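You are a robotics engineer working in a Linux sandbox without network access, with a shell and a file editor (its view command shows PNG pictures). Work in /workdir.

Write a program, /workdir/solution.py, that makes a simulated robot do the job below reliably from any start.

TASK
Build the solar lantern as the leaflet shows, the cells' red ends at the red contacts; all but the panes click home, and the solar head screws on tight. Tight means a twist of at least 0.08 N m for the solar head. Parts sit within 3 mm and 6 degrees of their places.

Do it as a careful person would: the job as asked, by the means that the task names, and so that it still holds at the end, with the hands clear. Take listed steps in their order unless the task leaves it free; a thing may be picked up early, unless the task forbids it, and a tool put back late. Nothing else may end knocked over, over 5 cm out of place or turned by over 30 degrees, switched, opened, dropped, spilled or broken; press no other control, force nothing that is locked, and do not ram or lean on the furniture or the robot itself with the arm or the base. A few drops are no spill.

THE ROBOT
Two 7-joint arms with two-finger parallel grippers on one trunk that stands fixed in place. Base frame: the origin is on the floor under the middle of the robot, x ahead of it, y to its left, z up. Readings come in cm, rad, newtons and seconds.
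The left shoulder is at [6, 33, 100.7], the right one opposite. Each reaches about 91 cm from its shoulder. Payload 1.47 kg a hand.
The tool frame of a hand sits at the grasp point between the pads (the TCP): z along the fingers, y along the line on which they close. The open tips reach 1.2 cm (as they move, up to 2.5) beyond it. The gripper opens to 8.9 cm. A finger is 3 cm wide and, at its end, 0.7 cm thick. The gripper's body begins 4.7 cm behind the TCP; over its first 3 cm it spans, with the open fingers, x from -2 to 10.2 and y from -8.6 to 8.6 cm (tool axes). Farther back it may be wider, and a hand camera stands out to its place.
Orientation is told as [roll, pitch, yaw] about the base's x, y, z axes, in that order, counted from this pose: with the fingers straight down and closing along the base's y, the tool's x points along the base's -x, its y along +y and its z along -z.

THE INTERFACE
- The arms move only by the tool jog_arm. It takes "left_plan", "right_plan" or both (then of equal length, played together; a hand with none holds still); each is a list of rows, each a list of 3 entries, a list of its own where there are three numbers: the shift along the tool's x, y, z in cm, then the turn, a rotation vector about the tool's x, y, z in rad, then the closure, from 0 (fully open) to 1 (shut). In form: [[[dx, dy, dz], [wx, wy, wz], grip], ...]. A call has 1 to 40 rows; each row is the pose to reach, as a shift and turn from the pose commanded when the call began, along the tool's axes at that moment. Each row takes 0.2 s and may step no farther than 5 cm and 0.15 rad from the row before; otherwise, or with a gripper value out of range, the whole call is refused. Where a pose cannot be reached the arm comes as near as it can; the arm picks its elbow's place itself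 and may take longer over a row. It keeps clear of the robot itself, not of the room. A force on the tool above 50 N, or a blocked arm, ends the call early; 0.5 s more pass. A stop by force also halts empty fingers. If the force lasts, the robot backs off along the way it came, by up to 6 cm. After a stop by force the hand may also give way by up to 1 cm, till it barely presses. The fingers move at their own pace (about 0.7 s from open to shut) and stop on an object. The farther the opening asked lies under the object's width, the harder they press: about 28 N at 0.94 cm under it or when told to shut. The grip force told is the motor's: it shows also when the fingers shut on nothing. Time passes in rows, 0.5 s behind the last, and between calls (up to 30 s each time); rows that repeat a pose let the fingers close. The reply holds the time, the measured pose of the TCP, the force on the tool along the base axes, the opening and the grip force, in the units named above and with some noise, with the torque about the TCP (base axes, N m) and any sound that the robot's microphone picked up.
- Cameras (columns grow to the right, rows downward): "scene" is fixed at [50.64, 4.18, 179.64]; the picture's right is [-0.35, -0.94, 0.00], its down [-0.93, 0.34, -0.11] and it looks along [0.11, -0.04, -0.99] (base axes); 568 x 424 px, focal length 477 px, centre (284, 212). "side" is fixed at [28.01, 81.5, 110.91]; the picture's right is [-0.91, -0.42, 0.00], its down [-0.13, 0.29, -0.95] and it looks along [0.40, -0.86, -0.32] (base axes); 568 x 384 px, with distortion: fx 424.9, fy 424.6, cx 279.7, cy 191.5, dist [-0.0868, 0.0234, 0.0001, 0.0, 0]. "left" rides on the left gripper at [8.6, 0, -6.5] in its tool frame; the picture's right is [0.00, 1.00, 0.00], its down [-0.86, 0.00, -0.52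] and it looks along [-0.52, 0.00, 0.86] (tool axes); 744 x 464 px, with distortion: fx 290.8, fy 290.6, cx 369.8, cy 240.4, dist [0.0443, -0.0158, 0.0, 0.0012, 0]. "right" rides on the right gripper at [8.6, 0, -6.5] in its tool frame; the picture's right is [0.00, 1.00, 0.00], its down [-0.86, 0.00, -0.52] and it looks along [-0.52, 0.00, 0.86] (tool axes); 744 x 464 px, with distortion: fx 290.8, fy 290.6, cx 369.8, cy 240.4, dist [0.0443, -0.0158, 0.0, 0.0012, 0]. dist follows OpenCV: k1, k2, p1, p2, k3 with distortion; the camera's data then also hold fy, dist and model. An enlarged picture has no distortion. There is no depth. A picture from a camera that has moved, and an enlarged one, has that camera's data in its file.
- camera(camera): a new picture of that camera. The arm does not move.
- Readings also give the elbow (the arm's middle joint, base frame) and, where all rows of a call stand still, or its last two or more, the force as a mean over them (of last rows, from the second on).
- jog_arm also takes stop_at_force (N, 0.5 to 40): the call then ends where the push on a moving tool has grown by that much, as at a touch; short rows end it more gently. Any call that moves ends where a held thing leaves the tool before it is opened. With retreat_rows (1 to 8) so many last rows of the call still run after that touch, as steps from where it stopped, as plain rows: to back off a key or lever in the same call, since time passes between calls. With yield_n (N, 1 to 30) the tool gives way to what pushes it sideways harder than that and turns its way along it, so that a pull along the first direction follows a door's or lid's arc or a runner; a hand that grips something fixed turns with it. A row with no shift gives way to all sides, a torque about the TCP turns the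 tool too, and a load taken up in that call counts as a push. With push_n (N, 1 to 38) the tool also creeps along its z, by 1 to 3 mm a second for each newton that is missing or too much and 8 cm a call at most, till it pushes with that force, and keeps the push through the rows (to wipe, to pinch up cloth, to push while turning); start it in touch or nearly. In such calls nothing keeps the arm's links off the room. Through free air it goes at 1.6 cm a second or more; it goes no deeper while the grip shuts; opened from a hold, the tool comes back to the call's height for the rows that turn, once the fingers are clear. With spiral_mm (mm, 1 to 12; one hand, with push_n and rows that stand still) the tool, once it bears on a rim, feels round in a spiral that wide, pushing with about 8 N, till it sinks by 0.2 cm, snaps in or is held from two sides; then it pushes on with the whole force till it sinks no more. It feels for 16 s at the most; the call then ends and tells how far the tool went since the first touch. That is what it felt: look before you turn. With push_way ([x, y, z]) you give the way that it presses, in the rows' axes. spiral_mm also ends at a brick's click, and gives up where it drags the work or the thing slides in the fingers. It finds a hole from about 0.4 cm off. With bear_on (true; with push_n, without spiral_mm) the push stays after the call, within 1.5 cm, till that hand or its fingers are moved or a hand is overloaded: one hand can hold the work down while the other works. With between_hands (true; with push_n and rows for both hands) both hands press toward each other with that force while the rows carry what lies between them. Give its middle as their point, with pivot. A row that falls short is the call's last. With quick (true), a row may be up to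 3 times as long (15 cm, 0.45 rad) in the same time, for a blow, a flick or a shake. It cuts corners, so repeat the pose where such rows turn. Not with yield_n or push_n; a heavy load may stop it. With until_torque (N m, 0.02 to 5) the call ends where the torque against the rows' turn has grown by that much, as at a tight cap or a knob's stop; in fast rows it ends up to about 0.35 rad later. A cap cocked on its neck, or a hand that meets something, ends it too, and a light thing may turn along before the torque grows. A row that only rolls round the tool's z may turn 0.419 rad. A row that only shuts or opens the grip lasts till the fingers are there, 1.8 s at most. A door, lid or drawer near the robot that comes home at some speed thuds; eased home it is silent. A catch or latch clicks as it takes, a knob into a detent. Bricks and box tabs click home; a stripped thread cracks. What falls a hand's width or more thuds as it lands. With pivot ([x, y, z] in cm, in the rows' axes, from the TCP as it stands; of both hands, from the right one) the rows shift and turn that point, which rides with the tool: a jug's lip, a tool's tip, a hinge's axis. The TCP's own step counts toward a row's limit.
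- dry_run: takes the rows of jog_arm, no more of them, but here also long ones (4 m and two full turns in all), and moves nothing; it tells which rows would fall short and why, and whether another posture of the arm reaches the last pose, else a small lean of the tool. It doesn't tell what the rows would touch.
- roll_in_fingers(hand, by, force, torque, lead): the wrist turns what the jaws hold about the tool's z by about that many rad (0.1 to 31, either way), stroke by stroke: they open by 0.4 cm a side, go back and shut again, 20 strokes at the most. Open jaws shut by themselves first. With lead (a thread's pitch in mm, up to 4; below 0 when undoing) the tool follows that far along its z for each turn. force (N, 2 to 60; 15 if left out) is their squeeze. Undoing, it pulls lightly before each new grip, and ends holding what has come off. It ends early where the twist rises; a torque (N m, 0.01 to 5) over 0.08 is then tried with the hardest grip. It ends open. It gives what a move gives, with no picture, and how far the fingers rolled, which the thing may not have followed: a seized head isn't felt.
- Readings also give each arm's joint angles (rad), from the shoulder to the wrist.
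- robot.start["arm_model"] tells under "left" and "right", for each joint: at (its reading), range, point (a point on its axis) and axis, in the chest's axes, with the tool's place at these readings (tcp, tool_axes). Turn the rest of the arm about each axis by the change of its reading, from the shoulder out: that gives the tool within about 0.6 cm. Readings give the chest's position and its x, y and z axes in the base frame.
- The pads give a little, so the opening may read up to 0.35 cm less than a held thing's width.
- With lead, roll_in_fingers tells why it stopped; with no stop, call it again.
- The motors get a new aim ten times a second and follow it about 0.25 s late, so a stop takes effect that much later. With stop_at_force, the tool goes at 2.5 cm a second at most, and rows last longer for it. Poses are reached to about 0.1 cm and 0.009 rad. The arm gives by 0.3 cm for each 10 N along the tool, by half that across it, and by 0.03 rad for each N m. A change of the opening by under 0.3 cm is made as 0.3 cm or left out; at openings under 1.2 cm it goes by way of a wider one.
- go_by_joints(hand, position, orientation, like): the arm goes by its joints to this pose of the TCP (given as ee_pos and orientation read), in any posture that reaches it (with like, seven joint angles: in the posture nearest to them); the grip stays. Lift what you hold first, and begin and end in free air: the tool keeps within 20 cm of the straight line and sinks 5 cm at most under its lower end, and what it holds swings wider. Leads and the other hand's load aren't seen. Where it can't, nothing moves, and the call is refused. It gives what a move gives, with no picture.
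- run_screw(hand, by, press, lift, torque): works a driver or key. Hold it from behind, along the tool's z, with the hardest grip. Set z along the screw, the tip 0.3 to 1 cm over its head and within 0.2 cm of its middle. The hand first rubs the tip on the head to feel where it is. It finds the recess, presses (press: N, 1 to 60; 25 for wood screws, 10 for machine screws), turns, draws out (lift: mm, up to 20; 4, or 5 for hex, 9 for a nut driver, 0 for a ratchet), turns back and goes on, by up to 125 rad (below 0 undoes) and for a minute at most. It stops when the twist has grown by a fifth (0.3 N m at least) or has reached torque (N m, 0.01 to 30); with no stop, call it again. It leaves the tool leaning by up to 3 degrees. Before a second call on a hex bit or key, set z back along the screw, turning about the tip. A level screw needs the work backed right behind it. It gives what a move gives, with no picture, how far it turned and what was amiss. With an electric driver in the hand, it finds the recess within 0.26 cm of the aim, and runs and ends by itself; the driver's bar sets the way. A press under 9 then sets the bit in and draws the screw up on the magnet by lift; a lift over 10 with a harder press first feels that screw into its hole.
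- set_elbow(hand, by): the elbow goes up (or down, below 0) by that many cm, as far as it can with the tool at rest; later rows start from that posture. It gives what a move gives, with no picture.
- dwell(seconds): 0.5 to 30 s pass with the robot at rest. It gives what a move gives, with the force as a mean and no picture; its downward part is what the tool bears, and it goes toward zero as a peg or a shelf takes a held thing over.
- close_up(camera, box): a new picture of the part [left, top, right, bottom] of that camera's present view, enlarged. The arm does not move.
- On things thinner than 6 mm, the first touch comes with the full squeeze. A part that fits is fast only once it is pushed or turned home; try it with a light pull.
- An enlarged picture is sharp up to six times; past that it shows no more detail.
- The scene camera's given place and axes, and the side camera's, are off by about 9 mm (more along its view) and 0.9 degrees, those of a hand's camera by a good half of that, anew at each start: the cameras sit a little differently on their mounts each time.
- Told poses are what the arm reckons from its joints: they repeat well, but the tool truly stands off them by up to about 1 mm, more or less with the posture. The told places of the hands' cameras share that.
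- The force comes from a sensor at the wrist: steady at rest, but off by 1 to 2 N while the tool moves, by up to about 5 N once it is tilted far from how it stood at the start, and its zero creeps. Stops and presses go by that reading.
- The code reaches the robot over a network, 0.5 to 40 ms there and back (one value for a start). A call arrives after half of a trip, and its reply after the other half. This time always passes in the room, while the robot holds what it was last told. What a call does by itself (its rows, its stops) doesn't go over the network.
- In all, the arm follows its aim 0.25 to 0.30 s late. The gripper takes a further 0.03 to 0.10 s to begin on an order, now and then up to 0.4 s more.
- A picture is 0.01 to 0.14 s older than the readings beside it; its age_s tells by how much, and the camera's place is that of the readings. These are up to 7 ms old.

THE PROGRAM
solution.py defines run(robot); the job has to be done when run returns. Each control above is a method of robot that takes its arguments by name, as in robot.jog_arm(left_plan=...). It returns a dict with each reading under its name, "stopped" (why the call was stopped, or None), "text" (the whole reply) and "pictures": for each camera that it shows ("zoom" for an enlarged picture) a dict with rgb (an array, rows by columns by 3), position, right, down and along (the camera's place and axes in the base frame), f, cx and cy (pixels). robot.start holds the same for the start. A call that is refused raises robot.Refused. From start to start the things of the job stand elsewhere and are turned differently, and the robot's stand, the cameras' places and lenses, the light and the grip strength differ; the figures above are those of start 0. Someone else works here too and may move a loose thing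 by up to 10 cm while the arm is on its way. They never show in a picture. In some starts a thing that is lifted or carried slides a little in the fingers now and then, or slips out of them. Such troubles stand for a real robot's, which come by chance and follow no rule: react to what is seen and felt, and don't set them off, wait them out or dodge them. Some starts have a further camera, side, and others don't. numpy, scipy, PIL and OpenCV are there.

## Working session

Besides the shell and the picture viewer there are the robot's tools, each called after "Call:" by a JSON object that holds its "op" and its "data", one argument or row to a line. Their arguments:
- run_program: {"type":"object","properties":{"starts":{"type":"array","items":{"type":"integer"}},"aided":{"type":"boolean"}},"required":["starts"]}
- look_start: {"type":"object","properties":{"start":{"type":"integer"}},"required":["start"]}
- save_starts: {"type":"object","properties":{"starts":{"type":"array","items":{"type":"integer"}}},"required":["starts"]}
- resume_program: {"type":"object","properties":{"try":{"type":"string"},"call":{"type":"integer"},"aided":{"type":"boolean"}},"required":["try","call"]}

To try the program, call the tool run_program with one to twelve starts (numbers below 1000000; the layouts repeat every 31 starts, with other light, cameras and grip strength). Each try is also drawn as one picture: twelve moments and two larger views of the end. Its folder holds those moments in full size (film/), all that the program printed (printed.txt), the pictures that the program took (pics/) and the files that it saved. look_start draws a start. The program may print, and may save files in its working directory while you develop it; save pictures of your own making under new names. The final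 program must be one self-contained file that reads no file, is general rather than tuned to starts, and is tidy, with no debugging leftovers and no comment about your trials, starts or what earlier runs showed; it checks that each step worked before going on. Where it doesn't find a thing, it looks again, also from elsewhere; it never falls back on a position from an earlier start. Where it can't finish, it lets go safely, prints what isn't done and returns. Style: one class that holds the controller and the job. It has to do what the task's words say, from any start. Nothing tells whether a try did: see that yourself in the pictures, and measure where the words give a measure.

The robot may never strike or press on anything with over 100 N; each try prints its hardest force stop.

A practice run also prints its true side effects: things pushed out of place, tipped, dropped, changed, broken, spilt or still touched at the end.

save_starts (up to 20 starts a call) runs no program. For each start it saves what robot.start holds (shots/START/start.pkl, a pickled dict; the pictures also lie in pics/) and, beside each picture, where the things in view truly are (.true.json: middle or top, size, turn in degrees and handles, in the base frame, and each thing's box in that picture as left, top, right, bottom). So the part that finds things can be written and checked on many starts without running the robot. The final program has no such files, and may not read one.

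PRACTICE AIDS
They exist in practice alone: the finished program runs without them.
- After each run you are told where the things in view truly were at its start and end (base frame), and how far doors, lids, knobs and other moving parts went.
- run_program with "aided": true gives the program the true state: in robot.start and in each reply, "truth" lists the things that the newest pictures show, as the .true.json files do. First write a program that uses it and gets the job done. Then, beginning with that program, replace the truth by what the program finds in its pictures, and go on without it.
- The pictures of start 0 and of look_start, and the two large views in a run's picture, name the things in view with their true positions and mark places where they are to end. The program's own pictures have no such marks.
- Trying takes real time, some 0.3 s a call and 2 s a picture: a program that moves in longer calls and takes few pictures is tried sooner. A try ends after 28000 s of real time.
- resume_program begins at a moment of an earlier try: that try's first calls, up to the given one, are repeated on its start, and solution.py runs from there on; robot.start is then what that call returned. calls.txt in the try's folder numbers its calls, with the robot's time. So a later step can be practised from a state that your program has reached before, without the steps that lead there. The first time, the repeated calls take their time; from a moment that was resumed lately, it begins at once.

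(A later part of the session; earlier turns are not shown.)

Call:
{"op": "run_program", "data": {
  "starts": [0,3,6,9,12,15,18,21,26,29],
  "aided": true
}}

```text
start 0: the program ran to its end; ended at 1074 s after 517 calls; force stops 0; side effects: ln pane0 on the floor; picture: runs/048_start0/film.png
truly, at the start (base frame, cm): lantern base middle [79.0, -4.8, 75.8], turned 166.0 degrees; lantern pane middle [69.2, -22.8, 79.6], turned -2.0 degrees; lantern pane middle [69.0, -27.2, 79.6], turned -2.0 degrees; lantern pane middle [68.9, -31.6, 79.6], turned -2.0 degrees; lantern pane middle [68.7, -36.0, 79.6], turned -2.0 degrees; rechargeable cell middle [68.7, 20.9, 75.2], turned -86.0 degrees; rechargeable cell middle [72.9, 21.2, 75.2], turned -86.0 degrees; battery cover middle [64.4, 8.8, 74.9], turned -57.0 degrees; electric candle middle [80.0, -19.0, 75.7], turned 23.0 degrees; corner post middle [55.4, -11.8, 80.6], turned -88.0 degrees; corner post middle [55.6, -16.6, 80.6], turned -88.0 degrees; corner post middle [55.7, -21.4, 80.6], turned -88.0 degrees; corner post middle [55.9, -26.2, 80.6], turned -88.0 degrees; lantern roof middle [75.7, 34.8, 77.0], turned -89.0 degrees; solar head middle [58.3, 39.4, 75.1], turned 155.0 degrees; post holder middle [55.7, -19.0, 75.1], turned -88.0 degrees
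truly, at the end (base frame, cm): lantern base middle [58.3, -1.0, 75.8], turned -90.0 degrees; lantern pane middle [50.7, 51.7, 0.4], turned -46.0 degrees; lantern pane middle [69.0, -27.2, 79.6], turned -2.0 degrees; lantern pane middle [68.9, -31.5, 79.6], turned -2.0 degrees; lantern pane middle [68.7, -35.9, 79.6], turned -2.0 degrees; rechargeable cell middle [56.8, -1.0, 76.3], turned -90.0 degrees; rechargeable cell middle [60.0, -1.0, 76.3], turned -90.0 degrees; battery cover middle [58.3, -1.0, 78.2], turned -90.0 degrees; electric candle middle [55.4, 8.4, 75.7], turned 97.0 degrees; corner post middle [63.0, -5.6, 82.1], turned -179.0 degrees; corner post middle [62.9, 3.6, 82.1], turned -90.0 degrees; corner post middle [53.8, -5.6, 82.1], turned -90.0 degrees; corner post middle [53.7, 3.6, 82.1], turned -89.0 degrees; lantern roof middle [75.7, 34.8, 77.0], turned -89.0 degrees; solar head middle [58.3, 39.4, 75.1], turned 155.0 degrees; pane holder middle [69.0, -29.1, 75.2], turned -92.0 degrees
FAILED candle the candle lies so that it cannot be taken to its place
FAILED pane the pane is not to be seen

start 3: the program ran to its end; ended at 824 s after 382 calls; force stops 0; side effects: none; picture: runs/048_start3/film.png
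truly, at the start (base frame, cm): lantern base middle [71.9, -3.4, 75.8], turned -128.0 degrees; lantern pane middle [72.2, -23.3, 79.6], turned -15.0 degrees; lantern pane middle [71.0, -27.5, 79.6], turned -15.0 degrees; lantern pane middle [69.9, -31.8, 79.6], turned -15.0 degrees; lantern pane middle [68.8, -36.0, 79.6], turned -15.0 degrees; rechargeable cell middle [52.6, 14.5, 75.2], turned -76.0 degrees; rechargeable cell middle [56.7, 15.5, 75.2], turned -76.0 degrees; battery cover middle [54.3, 4.5, 74.9], turned -93.0 degrees; electric candle middle [56.9, -9.1, 75.7], turned -99.0 degrees; corner post middle [51.4, -22.5, 80.6], turned -84.0 degrees; corner post middle [51.9, -27.3, 80.6], turned -84.0 degrees; corner post middle [52.4, -32.1, 80.6], turned -84.0 degrees; corner post middle [52.9, -36.8, 80.6], turned -84.0 degrees; lantern roof middle [71.6, 14.7, 77.0], turned 19.0 degrees; solar head middle [60.5, 35.0, 75.1], turned 47.0 degrees; post holder middle [52.1, -29.7, 75.1], turned -84.0 degrees
truly, at the end (base frame, cm): lantern base middle [55.9, -8.0, 75.8], turned -180.0 degrees; lantern pane middle [72.2, -23.3, 79.6], turned -15.0 degrees; lantern pane middle [71.0, -27.5, 79.6], turned -15.0 degrees; lantern pane middle [69.9, -31.8, 79.6], turned -15.0 degrees; lantern pane middle [68.8, -36.0, 79.6], turned -15.0 degrees; rechargeable cell middle [55.9, -6.4, 76.3], turned -180.0 degrees; rechargeable cell middle [55.9, -9.6, 76.3], turned -180.0 degrees; battery cover middle [55.9, -8.0, 78.2], turned -90.0 degrees; electric candle middle [55.9, -8.0, 81.1], turned -56.0 degrees; corner post middle [60.5, -12.6, 82.1], turned -89.0 degrees; corner post middle [52.4, -7.8, 78.4], turned -26.0 degrees; corner post middle [60.5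, -3.4, 82.1], turned -90.0 degrees; corner post middle [51.3, -12.6, 82.1], turned -90.0 degrees; lantern roof middle [71.6, 14.7, 77.0], turned 19.0 degrees; solar head middle [60.5, 35.0, 75.1], turned 47.0 degrees; pane holder middle [70.5, -29.4, 75.2], turned -105.0 degrees
FAILED post the post lies so that it cannot be taken to its place

start 6: the program ran to its end; ended at 848 s after 437 calls; force stops 0; side effects: none; picture: runs/048_start6/film.png
truly, at the start (base frame, cm): lantern base middle [65.2, -7.7, 75.8], turned -4.0 degrees; lantern pane middle [66.2, -22.9, 79.6], turned 11.0 degrees; lantern pane middle [67.1, -27.2, 79.6], turned 11.0 degrees; lantern pane middle [67.9, -31.5, 79.6], turned 11.0 degrees; lantern pane middle [68.8, -35.8, 79.6], turned 11.0 degrees; rechargeable cell middle [50.3, 18.8, 75.2], turned -85.0 degrees; rechargeable cell middle [54.5, 19.1, 75.2], turned -85.0 degrees; battery cover middle [47.0, 5.0, 74.9], turned -77.0 degrees; electric candle middle [65.7, 14.2, 75.7], turned -95.0 degrees; corner post middle [46.3, -19.5, 80.6], turned -74.0 degrees; corner post middle [47.6, -24.1, 80.6], turned -74.0 degrees; corner post middle [49.0, -28.7, 80.6], turned -74.0 degrees; corner post middle [50.3, -33.4, 80.6], turned -74.0 degrees; lantern roof middle [68.2, 29.9, 77.0], turned 73.0 degrees; solar head middle [49.2, 31.8, 75.1], turned 111.0 degrees; post holder middle [48.3, -26.4, 75.1], turned -74.0 degrees
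truly, at the end (base frame, cm): lantern base middle [57.1, -5.3, 75.8], turned 5.0 degrees; lantern pane middle [64.7, -17.8, 75.7], turned 12.0 degrees; lantern pane middle [61.6, -4.9, 82.7], turned 95.0 degrees; lantern pane middle [58.6, -11.5, 79.0], turned 174.0 degrees; lantern pane middle [68.8, -35.8, 79.6], turned 11.0 degrees; rechargeable cell middle [57.3, -7.0, 76.3], turned 5.0 degrees; rechargeable cell middle [57.0, -3.7, 76.3], turned 5.0 degrees; battery cover middle [57.1, -5.3, 78.2], turned -85.0 degrees; electric candle middle [57.1, -5.3, 81.1], turned 73.0 degrees; corner post middle [61.3, -0.3, 82.1], turned -85.0 degrees; corner post middle [62.1, -9.5, 82.1], turned -84.0 degrees; corner post middle [52.1, -1.2, 82.1], turned -84.0 degrees; corner post middle [53.0, -10.3, 82.1], turned -175.0 degrees; lantern roof middle [68.2, 29.9, 77.0], turned 73.0 degrees; solar head middle [49.2, 31.8, 75.1], turned 111.0 degrees; post holder middle [48.2, -26.5, 75.1], turned -73.0 degrees
FAILED pane the pane lies so that it cannot be taken to its place

start 9: the program ran to its end; ended at 520 s after 292 calls; force stops 0; side effects: none; picture: runs/048_start9/film.png
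truly, at the start (base frame, cm): lantern base middle [67.9, 7.9, 75.8], turned -25.0 degrees; lantern pane middle [62.5, -19.6, 79.6], turned -1.0 degrees; lantern pane middle [62.4, -24.0, 79.6], turned -1.0 degrees; lantern pane middle [62.3, -28.4, 79.6], turned -1.0 degrees; lantern pane middle [62.3, -32.7, 79.6], turned -1.0 degrees; rechargeable cell middle [49.7, 12.0, 75.2], turned -86.0 degrees; rechargeable cell middle [53.9, 12.3, 75.2], turned -86.0 degrees; battery cover middle [50.9, -5.2, 74.9], turned -77.0 degrees; electric candle middle [61.6, -9.3, 75.7], turned 69.0 degrees; corner post middle [51.3, -22.1, 80.6], turned -92.0 degrees; corner post middle [51.2, -26.9, 80.6], turned -92.0 degrees; corner post middle [51.0, -31.7, 80.6], turned -92.0 degrees; corner post middle [50.9, -36.5, 80.6], turned -92.0 degrees; lantern roof middle [69.0, 35.3, 77.0], turned -13.0 degrees; solar head middle [51.5, 22.8, 75.1], turned 119.0 degrees; post holder middle [51.1, -29.3, 75.1], turned -92.0 degrees
truly, at the end (base frame, cm): lantern base middle [53.9, 0.1, 75.8], turned 1.0 degrees; lantern pane middle [62.5, -19.6, 79.6], turned -1.0 degrees; lantern pane middle [62.4, -24.1, 79.6], turned -1.0 degrees; lantern pane middle [62.3, -28.4, 79.6], turned -1.0 degrees; lantern pane middle [62.3, -32.7, 79.6], turned -1.0 degrees; rechargeable cell middle [53.9, 1.7, 76.3], turned 1.0 degrees; rechargeable cell middle [54.0, -1.5, 76.3], turned 1.0 degrees; battery cover middle [53.9, 0.1, 78.2], turned -89.0 degrees; electric candle middle [53.9, 0.1, 81.1], turned 80.0 degrees; corner post middle [58.6, -4.4, 82.1], turned -179.0 degrees; corner post middle [58.4, 4.8, 82.1], turned -88.0 degrees; corner post middle [49.4, -4.6, 82.1], turned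 -89.0 degrees; corner post middle [60.2, -21.7, 77.2], turned -93.0 degrees; lantern roof middle [69.0, 35.3, 77.0], turned -13.0 degrees; solar head middle [51.5, 22.8, 75.1], turned 119.0 degrees; pane holder middle [62.4, -26.0, 75.2], turned -91.0 degrees
FAILED post the post lies so that it cannot be taken to its place

start 12: the program ran to its end; ended at 635 s after 331 calls; force stops 0; side effects: none; picture: runs/048_start12/film.png
truly, at the start (base frame, cm): lantern base middle [52.2, -9.3, 75.8], turned -12.0 degrees; lantern pane middle [49.8, -24.1, 79.6], turned 10.0 degrees; lantern pane middle [50.6, -28.4, 79.6], turned 10.0 degrees; lantern pane middle [51.4, -32.8, 79.6], turned 10.0 degrees; lantern pane middle [52.2, -37.1, 79.6], turned 10.0 degrees; rechargeable cell middle [35.2, 15.2, 75.2], turned -101.0 degrees; rechargeable cell middle [39.3, 14.3, 75.2], turned -101.0 degrees; battery cover middle [36.3, -0.2, 74.9], turned -2.0 degrees; electric candle middle [55.7, 5.4, 75.7], turned -51.0 degrees; corner post middle [36.1, -22.2, 80.6], turned -90.0 degrees; corner post middle [36.2, -27.0, 80.6], turned -90.0 degrees; corner post middle [36.2, -31.8, 80.6], turned -90.0 degrees; corner post middle [36.2, -36.6, 80.6], turned -90.0 degrees; lantern roof middle [61.4, 20.0, 77.0], turned -78.0 degrees; solar head middle [38.2, 27.1, 75.1], turned -74.0 degrees; post holder middle [36.2, -29.4, 75.1], turned -90.0 degrees
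truly, at the end (base frame, cm): lantern base middle [52.2, -9.2, 75.8], turned -12.0 degrees; lantern pane middle [54.8, -23.0, 76.5], turned -109.0 degrees; lantern pane middle [56.7, -10.2, 82.7], turned 78.0 degrees; lantern pane middle [51.6, -26.4, 76.8], turned 10.0 degrees; lantern pane middle [53.1, -4.6, 82.7], turned -12.0 degrees; rechargeable cell middle [52.5, -7.6, 76.3], turned -12.0 degrees; rechargeable cell middle [51.9, -10.8, 76.3], turned -12.0 degrees; battery cover middle [52.2, -9.2, 78.2], turned -12.0 degrees; electric candle middle [52.2, -9.2, 81.1], turned 99.0 degrees; corner post middle [57.6, -5.6, 82.1], turned -12.0 degrees; corner post middle [55.7, -14.6, 82.1], turned -102.0 degrees; corner post middle [48.6, -3.7, 82.1], turned -12.0 degrees; corner post middle [46.7, -12.7, 82.1], turned -102.0 degrees; lantern roof middle [61.4, 20.0, 77.0], turned -78.0 degrees; solar head middle [38.2, 27.1, 75.1], turned -74.0 degrees; pane holder middle [51.0, -30.4, 75.2], turned -80.0 degrees
FAILED pane the pane lies so that it cannot be taken to its place

start 15: the program ran to its end; ended at 636 s after 322 calls; force stops 0; side effects: none; picture: runs/048_start15/film.png
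truly, at the start (base frame, cm): lantern base middle [68.1, 1.9, 75.8], turned 108.0 degrees; lantern pane middle [72.8, -13.4, 79.6], turned -13.0 degrees; lantern pane middle [71.8, -17.7, 79.6], turned -13.0 degrees; lantern pane middle [70.8, -21.9, 79.6], turned -13.0 degrees; lantern pane middle [69.8, -26.2, 79.6], turned -13.0 degrees; rechargeable cell middle [57.4, 21.0, 75.2], turned -97.0 degrees; rechargeable cell middle [61.6, 20.4, 75.2], turned -97.0 degrees; battery cover middle [53.1, 5.0, 74.9], turned -176.0 degrees; electric candle middle [50.3, -11.0, 75.7], turned 175.0 degrees; corner post middle [55.2, -24.4, 80.6], turned -91.0 degrees; corner post middle [55.1, -29.2, 80.6], turned -91.0 degrees; corner post middle [55.0, -34.0, 80.6], turned -91.0 degrees; corner post middle [54.9, -38.8, 80.6], turned -91.0 degrees; lantern roof middle [75.2, 22.4, 77.0], turned -122.0 degrees; solar head middle [56.8, 31.7, 75.1], turned -102.0 degrees; cell rest middle [59.5, 20.7, 74.4], turned -97.0 degrees
truly, at the end (base frame, cm): lantern base middle [57.1, -0.7, 75.8], turned 89.0 degrees; lantern pane middle [72.8, -13.4, 79.6], turned -13.0 degrees; lantern pane middle [71.8, -17.7, 79.6], turned -13.0 degrees; lantern pane middle [70.8, -21.9, 79.6], turned -13.0 degrees; lantern pane middle [69.8, -26.2, 79.6], turned -13.0 degrees; rechargeable cell middle [58.7, -0.7, 76.3], turned 89.0 degrees; rechargeable cell middle [55.5, -0.7, 76.3], turned 89.0 degrees; battery cover middle [57.1, -0.7, 78.2], turned 179.0 degrees; electric candle middle [57.1, -0.7, 81.1], turned -114.0 degrees; corner post middle [61.8, 3.8, 82.1], turned -91.0 degrees; corner post middle [61.6, -5.4, 82.1], turned -91.0 degrees; corner post middle [52.6,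 4.0, 82.1], turned -91.0 degrees; corner post middle [17.7, -5.0, 5.4], turned -99.0 degrees; lantern roof middle [75.2, 22.4, 77.0], turned -122.0 degrees; solar head middle [56.8, 31.7, 75.1], turned -102.0 degrees; pane holder middle [71.3, -19.6, 75.2], turned -103.0 degrees
FAILED post the post lies so that it cannot be taken to its place

start 18: the program ran to its end; ended at 499 s after 263 calls; force stops 0; side effects: none; picture: runs/048_start18/film.png
truly, at the start (base frame, cm): lantern base middle [75.6, -1.6, 75.8], turned -131.0 degrees; lantern pane middle [67.6, -18.5, 79.6], turned 8.0 degrees; lantern pane middle [68.2, -22.9, 79.6], turned 8.0 degrees; lantern pane middle [68.8, -27.2, 79.6], turned 8.0 degrees; lantern pane middle [69.4, -31.6, 79.6], turned 8.0 degrees; rechargeable cell middle [61.5, 17.8, 75.2], turned -69.0 degrees; rechargeable cell middle [65.4, 19.3, 75.2], turned -69.0 degrees; battery cover middle [56.7, -5.0, 74.9], turned -65.0 degrees; electric candle middle [69.3, -42.0, 75.7], turned -69.0 degrees; corner post middle [55.0, -22.5, 80.6], turned -84.0 degrees; corner post middle [55.5, -27.2, 80.6], turned -84.0 degrees; corner post middle [56.0, -32.0, 80.6], turned -84.0 degrees; corner post middle [56.6, -36.8, 80.6], turned -84.0 degrees; lantern roof middle [79.2, 17.0, 77.0], turned -159.0 degrees; solar head middle [58.4, 30.0, 75.1], turned 158.0 degrees; post holder middle [55.8, -29.6, 75.1], turned -84.0 degrees
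truly, at the end (base frame, cm): lantern base middle [59.0, -5.0, 75.8], turned -179.0 degrees; lantern pane middle [67.6, -18.5, 79.6], turned 8.0 degrees; lantern pane middle [68.2, -22.9, 79.6], turned 8.0 degrees; lantern pane middle [68.8, -27.2, 79.6], turned 8.0 degrees; lantern pane middle [69.4, -31.6, 79.6], turned 8.0 degrees; rechargeable cell middle [58.9, -3.5, 76.3], turned -179.0 degrees; rechargeable cell middle [59.0, -6.7, 76.3], turned -179.0 degrees; battery cover middle [59.0, -5.0, 78.2], turned 1.0 degrees; electric candle middle [59.0, -5.0, 81.1], turned -124.0 degrees; corner post middle [63.7, -9.6, 82.1], turned -89.0 degrees; corner post middle [60.2, -14.5, 76.7], turned -17.0 degrees; corner post middle [56.0, -32.0, 80.6], turned -84.0 degrees; corner post middle [56.6, -36.8, 80.6], turned -84.0 degrees; lantern roof middle [79.2, 17.0, 77.0], turned -159.0 degrees; solar head middle [58.4, 30.0, 75.1], turned 158.0 degrees; pane holder middle [68.4, -24.9, 75.2], turned -82.0 degrees
FAILED post the post lies so that it cannot be taken to its place

start 21: the program ran to its end; ended at 905 s after 407 calls; force stops 0; side effects: ln post1 on the floor; picture: runs/048_start21/film.png
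truly, at the start (base frame, cm): lantern base middle [73.8, 0.3, 75.8], turned -99.0 degrees; lantern pane middle [66.8, -22.6, 79.6], turned 9.0 degrees; lantern pane middle [67.5, -27.0, 79.6], turned 9.0 degrees; lantern pane middle [68.2, -31.3, 79.6], turned 9.0 degrees; lantern pane middle [68.9, -35.6, 79.6], turned 9.0 degrees; rechargeable cell middle [57.1, 14.0, 75.2], turned -100.0 degrees; rechargeable cell middle [61.2, 13.2, 75.2], turned -100.0 degrees; battery cover middle [57.3, -10.8, 74.9], turned -169.0 degrees; electric candle middle [81.6, -14.0, 75.7], turned -96.0 degrees; corner post middle [56.2, -20.4, 80.6], turned -93.0 degrees; corner post middle [55.9, -25.2, 80.6], turned -93.0 degrees; corner post middle [55.7, -30.0, 80.6], turned -93.0 degrees; corner post middle [55.4, -34.8, 80.6], turned -93.0 degrees; lantern roof middle [74.5, 20.0, 77.0], turned -153.0 degrees; solar head middle [57.7, 27.6, 75.1], turned -7.0 degrees; post holder middle [55.8, -27.6, 75.1], turned -93.0 degrees
truly, at the end (base frame, cm): lantern base middle [58.9, -5.0, 75.8], turned -180.0 degrees; lantern pane middle [66.8, -22.6, 79.6], turned 9.0 degrees; lantern pane middle [67.5, -27.0, 79.6], turned 9.0 degrees; lantern pane middle [68.2, -31.3, 79.6], turned 9.0 degrees; lantern pane middle [68.9, -35.6, 79.6], turned 9.0 degrees; rechargeable cell middle [58.9, -6.6, 76.3], turned -180.0 degrees; rechargeable cell middle [58.8, -3.4, 76.3], turned -180.0 degrees; battery cover middle [58.9, -5.0, 78.2], turned -180.0 degrees; electric candle middle [58.9, -5.0, 81.1], turned 146.0 degrees; corner post middle [63.5, -9.6, 82.1], turned -180.0 degrees; corner post middle [90.6, -35.9, 1.1], turned -128.0 degrees; corner post middle [55.7, -30.0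, 80.6], turned -93.0 degrees; corner post middle [55.4, -34.8, 80.6], turned -93.0 degrees; lantern roof middle [74.5, 20.0, 77.0], turned -153.0 degrees; solar head middle [57.7, 27.6, 75.1], turned -7.0 degrees; pane holder middle [67.8, -28.9, 75.2], turned -81.0 degrees
FAILED post the post is not to be seen

start 26: the program ran to its end; ended at 507 s after 299 calls; force stops 0; side effects: none; picture: runs/048_start26/film.png
truly, at the start (base frame, cm): lantern base middle [64.1, -4.1, 75.8], turned -96.0 degrees; lantern pane middle [60.0, -26.3, 79.6], turned 2.0 degrees; lantern pane middle [60.2, -30.7, 79.6], turned 2.0 degrees; lantern pane middle [60.3, -35.1, 79.6], turned 2.0 degrees; lantern pane middle [60.5, -39.5, 79.6], turned 2.0 degrees; rechargeable cell middle [47.1, 10.1, 75.2], turned -72.0 degrees; rechargeable cell middle [51.1, 11.4, 75.2], turned -72.0 degrees; battery cover middle [48.6, -9.6, 74.9], turned 107.0 degrees; electric candle middle [68.3, -19.9, 75.7], turned 0.0 degrees; corner post middle [48.1, -29.0, 80.6], turned -96.0 degrees; corner post middle [47.6, -33.8, 80.6], turned -96.0 degrees; corner post middle [47.2, -38.6, 80.6], turned -96.0 degrees; corner post middle [46.7, -43.4, 80.6], turned -96.0 degrees; lantern roof middle [69.1, 14.4, 77.0], turned -87.0 degrees; solar head middle [52.2, 25.4, 75.1], turned 44.0 degrees; cell rest middle [49.1, 10.7, 74.4], turned -72.0 degrees
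truly, at the end (base frame, cm): lantern base middle [57.8, -3.9, 75.8], turned 180.0 degrees; lantern pane middle [60.0, -26.3, 79.6], turned 2.0 degrees; lantern pane middle [60.2, -30.7, 79.6], turned 2.0 degrees; lantern pane middle [60.4, -34.7, 79.6], turned 2.0 degrees; lantern pane middle [60.5, -39.6, 79.6], turned 2.0 degrees; rechargeable cell middle [57.8, -5.5, 76.3], turned 179.0 degrees; rechargeable cell middle [57.8, -2.3, 76.3], turned 180.0 degrees; battery cover middle [57.8, -3.9, 78.2], turned 89.0 degrees; electric candle middle [57.8, -3.9, 81.1], turned 117.0 degrees; corner post middle [62.5, 0.6, 82.1], turned -91.0 degrees; corner post middle [62.4, -8.6, 82.1], turned -90.0 degrees; corner post middle [53.3, 0.7, 82.1], turned -91.0 degrees; corner post middle [56.5, -38.3, 77.2], turned 92.0 degrees; lantern roof middle [69.1, 14.4, 77.0], turned -87.0 degrees; solar head middle [52.2, 25.4, 75.1], turned 44.0 degrees; pane holder middle [60.2, -32.7, 75.2], turned -88.0 degrees
FAILED post the post lies so that it cannot be taken to its place

start 29: the program ran to its end; ended at 934 s after 479 calls; force stops 0; side effects: ln pane0 on the floor; picture: runs/048_start29/film.png
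truly, at the start (base frame, cm): lantern base middle [79.4, 3.8, 75.8], turned -61.0 degrees; lantern pane middle [73.1, -24.0, 79.6], turned 6.0 degrees; lantern pane middle [73.6, -28.4, 79.6], turned 6.0 degrees; lantern pane middle [74.0, -32.8, 79.6], turned 6.0 degrees; lantern pane middle [74.4, -37.1, 79.6], turned 6.0 degrees; rechargeable cell middle [60.3, 13.2, 75.2], turned -99.0 degrees; rechargeable cell middle [64.4, 12.6, 75.2], turned -99.0 degrees; battery cover middle [62.6, -1.4, 74.9], turned -111.0 degrees; electric candle middle [79.6, -14.8, 75.7], turned -61.0 degrees; corner post middle [62.5, -19.0, 80.6], turned -96.0 degrees; corner post middle [62.1, -23.8, 80.6], turned -96.0 degrees; corner post middle [61.6, -28.6, 80.6], turned -96.0 degrees; corner post middle [61.1, -33.4, 80.6], turned -96.0 degrees; lantern roof middle [73.5, 28.9, 77.0], turned -70.0 degrees; solar head middle [59.0, 33.3, 75.1], turned -176.0 degrees; cell rest middle [62.4, 12.9, 74.4], turned -99.0 degrees
truly, at the end (base frame, cm): lantern base middle [63.9, 0.0, 75.8], turned 0.0 degrees; lantern pane middle [64.9, -29.3, 0.4], turned 163.0 degrees; lantern pane middle [73.6, -28.4, 79.6], turned 6.0 degrees; lantern pane middle [74.0, -32.8, 79.6], turned 6.0 degrees; lantern pane middle [74.4, -37.1, 79.6], turned 6.0 degrees; rechargeable cell middle [63.9, 1.6, 76.3], turned 0.0 degrees; rechargeable cell middle [63.9, -1.7, 76.3], turned 0.0 degrees; battery cover middle [63.9, 0.0, 78.2], turned -90.0 degrees; electric candle middle [63.9, 0.0, 81.1], turned -146.0 degrees; corner post middle [68.5, -4.6, 82.1], turned 180.0 degrees; corner post middle [68.5, 4.6, 82.1], turned 180.0 degrees; corner post middle [59.3, -4.6, 82.1], turned -90.0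 degrees; corner post middle [59.3, 4.6, 82.1], turned -90.0 degrees; lantern roof middle [73.5, 28.9, 77.0], turned -70.0 degrees; solar head middle [59.0, 33.3, 75.1], turned -176.0 degrees; cell rest middle [62.3, 12.9, 74.4], turned -98.0 degrees
FAILED pane the pane is not where it was
```

```bash
cd /workdir && ls && cat mk.sh final.sh ev.sh lg.sh && wc -l src/*.py && N=30 ./ev.sh 48 | head -120
```

```text
__pycache__
dev
ev.sh
final.sh
final_v1.py
lg.sh
mk.sh
mont.py
pics
runs
shots
solution.py
src
src_v1
start0
tab.py
view
#!/bin/bash
cd /workdir; cat src/[a-y]_*.py dev/xlib.py "$@" > solution.py; python3 -m py_compile solution.py
#!/bin/bash
cd /workdir
cat src/[a-y]_*.py | grep -v "^ *self\.note(" | python3 -c "
import sys
s=sys.stdin.read().replace('    def note(self, *a): pass\n\n','')
print(s+'\n\ndef run(robot):\n    LanternBuilder(robot).build()')" > solution.py
python3 -m py_compile solution.py; python3 -m pyflakes solution.py 2>/dev/null; wc solution.py; awk 'length>150' solution.py | wc -l
#!/bin/bash
# ev.sh RUN: events of all starts of a batch
for d in /workdir/runs/$(printf %03d $1)_start*; do echo "== ${d##*start}"; awk '/^PICK/{p=$2" "$3} /MISHAP|seek f/{sub(/MISHAP [0-9.]* /,""); print "  ["p"]" substr($0,1,130)} /spiral [a-z]* \[/{s=s" "$2} /^  touch/{t++} END{print "  touches",t,"spirals",s}' $d/log.txt | uniq | head -${N:-12}; done
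#!/bin/bash
# lg.sh RUN START [pattern]
d=$(ls -d /workdir/runs/$(printf %03d $1)_start$2)
grep -v "^    " $d/log.txt | cut -c1-${W:-200}
  306 src/a_geom.py
   99 src/b_models.py
   95 src/b_robot.py
  272 src/b_search.py
  297 src/c_control.py
  311 src/d_see.py
  133 src/e_plan.py
  279 src/f_job.py
 1792 total
== 0
  [candle left]  the candle is not where it was
  [candle left]  seek found [55.34  7.51 75.66] [ 0.99  0.14 -0.  ]  ('electric candle', array([55.4,  7.5, 75.7]))
  [candle left]  the candle lies so that it cannot be taken to its place
  [candle left]  MISHAP FAILED
  [post right]  MISHAP INJECT ('post', 1) 0.85 [59.89  2.02 98.34] call 228
  [post right]  dropped
  [post right]  seek found [71.78 -3.25 74.76] [0.17 0.98 0.  ]  ('corner post', array([71.8, -3.2, 74.8]))
  [pane right]  MISHAP INJECT ('pane', 0) 0.98 [ 62.83  -1.01 103.78] call 314
  [pane right]  dropped
  [pane right]  the pane is not to be seen
  [pane right]  MISHAP FAILED
  touches 8 spirals  cell post
== 12
  [post right]  MISHAP INJECT ('post', 3) 0.23 [ 44.23 -28.52  99.  ] call 196
  [post right]  dropped
  [post right]  seek found [ 41.75 -33.3   79.91] [-0. -0.  1.]  ('corner post', array([ 41.7, -33.3,  80.1]))
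  [pane right]  MISHAP INJECT ('pane', 0) 0.57 [ 56.26 -12.09 103.99] call 232
  [pane right]  dropped
  [pane right]  seek found [ 54.83 -23.12  76.39] [ 0.94 -0.33  0.01]  ('lantern pane', array([ 54.8, -23. ,  76.5]))
  [pane right]  MISHAP INJECT ('pane', 1) 0.09 [ 53.55 -25.76 104.18] call 274
  [pane right]  dropped
  [pane right]  seek found [ 51.58 -26.44  76.62] [-0.18  0.98  0.03]  ('lantern pane', array([ 51.6, -26.4,  76.8]))
  [pane right]  the pane lies so that it cannot be taken to its place
  [pane right]  MISHAP FAILED
  touches 10 spirals 
== 15
  [post right]  MISHAP INJECT ('post', 3) 0.81 [52.64 -5.19 93.45] call 226
  [post right]  dropped
  [post right]  the post is not to be seen
  [post right]  seek found [ 52.48 -31.36  74.75] [ 0.02  1.   -0.  ]  ('post holder', array([ 55. , -31.6,  75.1]))
  [post right]  the post lies so that it cannot be taken to its place
  [post right]  MISHAP FAILED
  touches 7 spirals 
== 18
  [post right]  MISHAP INJECT ('post', 1) 0.68 [60.61 -4.53 98.85] call 215
  [post right]  dropped
  [post right]  seek found [ 60.17 -14.53  76.63] [0.33 0.87 0.38]  ('corner post', array([ 60.2, -14.5,  76.7]))
  [post right]  the post lies so that it cannot be taken to its place
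  [post right]  MISHAP FAILED
  touches 5 spirals 
== 21
  [post right]  MISHAP INJECT ('post', 1) 0.05 [ 55.98 -20.77  99.16] call 204
  [post right]  dropped
  [post right]  the post is not to be seen
  [post right]  MISHAP FAILED
  touches 5 spirals 
== 26
  [base right]  stopped in row 4 (right hand): the held thing left the tool; the commanded pose is now the measured one
  [base right]  seek found [64.48 -4.07 75.77] [-0.  0.  1.]  ('lantern base', array([64.5, -4. , 75.8]))
  [post right]  MISHAP INJECT ('post', 3) 0.22 [ 51.93 -31.58  93.76] call 259
  [post right]  dropped
  [post right]  seek found [ 56.49 -38.28  77.24] [-1.   -0.05 -0.04]  ('corner post', array([ 56.5, -38.3,  77.2]))
  [post right]  the post lies so that it cannot be taken to its place
  [post right]  MISHAP FAILED
  touches 7 spirals 
== 29
  [post right]  MISHAP INJECT ('post', 2) 0.32 [ 61.74 -15.89  93.49] call 225
  [post right]  dropped
  [post right]  seek found [ 62.28 -22.29  82.19] [-0.  0.  1.]  ('corner post', array([ 62.2, -22.3,  82.2]))
  [pane right]  MISHAP INJECT ('pane', 0) 0.12 [ 72.58 -15.96 103.74] call 282
  [pane right]  dropped
  [pane right]  the pane is not to be seen
  [pane right]  seek found [68.48  0.02 83.03] [-0.01 -0.    1.  ]  ('corner post', array([68.5,  4.6, 82.1]))
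  [pane right]  the pane is not where it was
  [pane right]  seek found [68.5   0.02 83.06] [-0.02  0.    1.  ]  ('corner post', array([68.5,  4.6, 82.1]))
  [pane right]  the pane is not where it was
  [pane right]  seek found [68.63 -0.01 82.45] [ 0.02 -0.01  1.  ]  ('corner post', array([68.5, -4.6, 82.1]))
  [pane right]  the pane is not where it was
  [pane right]  MISHAP FAILED
  touches 8 spirals 
== 3
  [post right]  MISHAP INJECT ('post', 1) 0.68 [57.39 -7.48 98.82] call 191
  [post right]  dropped
  [post right]  the post is not to be seen
  [post right]  seek found [ 50.52 -32.85  74.78] [-0.11  0.99 -0.  ]  ('post holder', array([ 52.1, -29.7,  75.1]))
  [post right]  the post lies so that it cannot be taken to its place
  [post right]  MISHAP FAILED
  touches 7 spirals 
== 6
  [post right]  MISHAP INJECT ('post', 3) 0.55 [ 53.7  -15.    93.68] call 220
  [post right]  dropped
  [post right]  seek found [ 50.04 -16.58  74.75] [-0.37  0.93 -0.  ]  ('corner post', array([ 50.1, -16.6,  74.8]))
  [pane right]  MISHAP INJECT ('pane', 0) 0.11 [ 65.64 -17.08 103.71] call 262
  [pane right]  dropped
  [pane right]  seek found [ 64.58 -17.8   75.5 ] [ 0.18 -0.93  0.31]  ('lantern pane', array([ 64.6, -17.8,  75.7]))
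  [pane right]  MISHAP INJECT ('pane', 1) 0.83 [ 57.71 -10.39 101.3 ] call 311
  [pane right]  dropped
  [pane right]  seek found [71.07 -5.66 74.08] [ 0.51 -0.86 -0.  ]  ('lantern pane', array([71.1, -5.6, 74.1]))
  [pane right]  the pane is not in its seat
  [pane right]  the pane is not to be seen
  [pane right]  seek found [ 58.19 -11.04  81.81] [0.14 0.5  0.86]  ('lantern pane', array([ 58.6, -11.5,  79. ]))
  [pane right]  the pane lies so that it cannot be taken to its place
  [pane right]  MISHAP FAILED
  touches 11 spirals 
== 9
  [post right]  MISHAP INJECT ('post', 3) 0.41 [ 55.6  -14.28  99.92] call 245
  [post right]  dropped
  [post right]  seek found [ 60.28 -21.43  77.18] [ 1.   -0.05  0.01]  ('corner post', array([ 60.2, -21.7,  77.2]))
  [post right]  the post lies so that it cannot be taken to its place
  [post right]  MISHAP FAILED
  touches 7 spirals 
```

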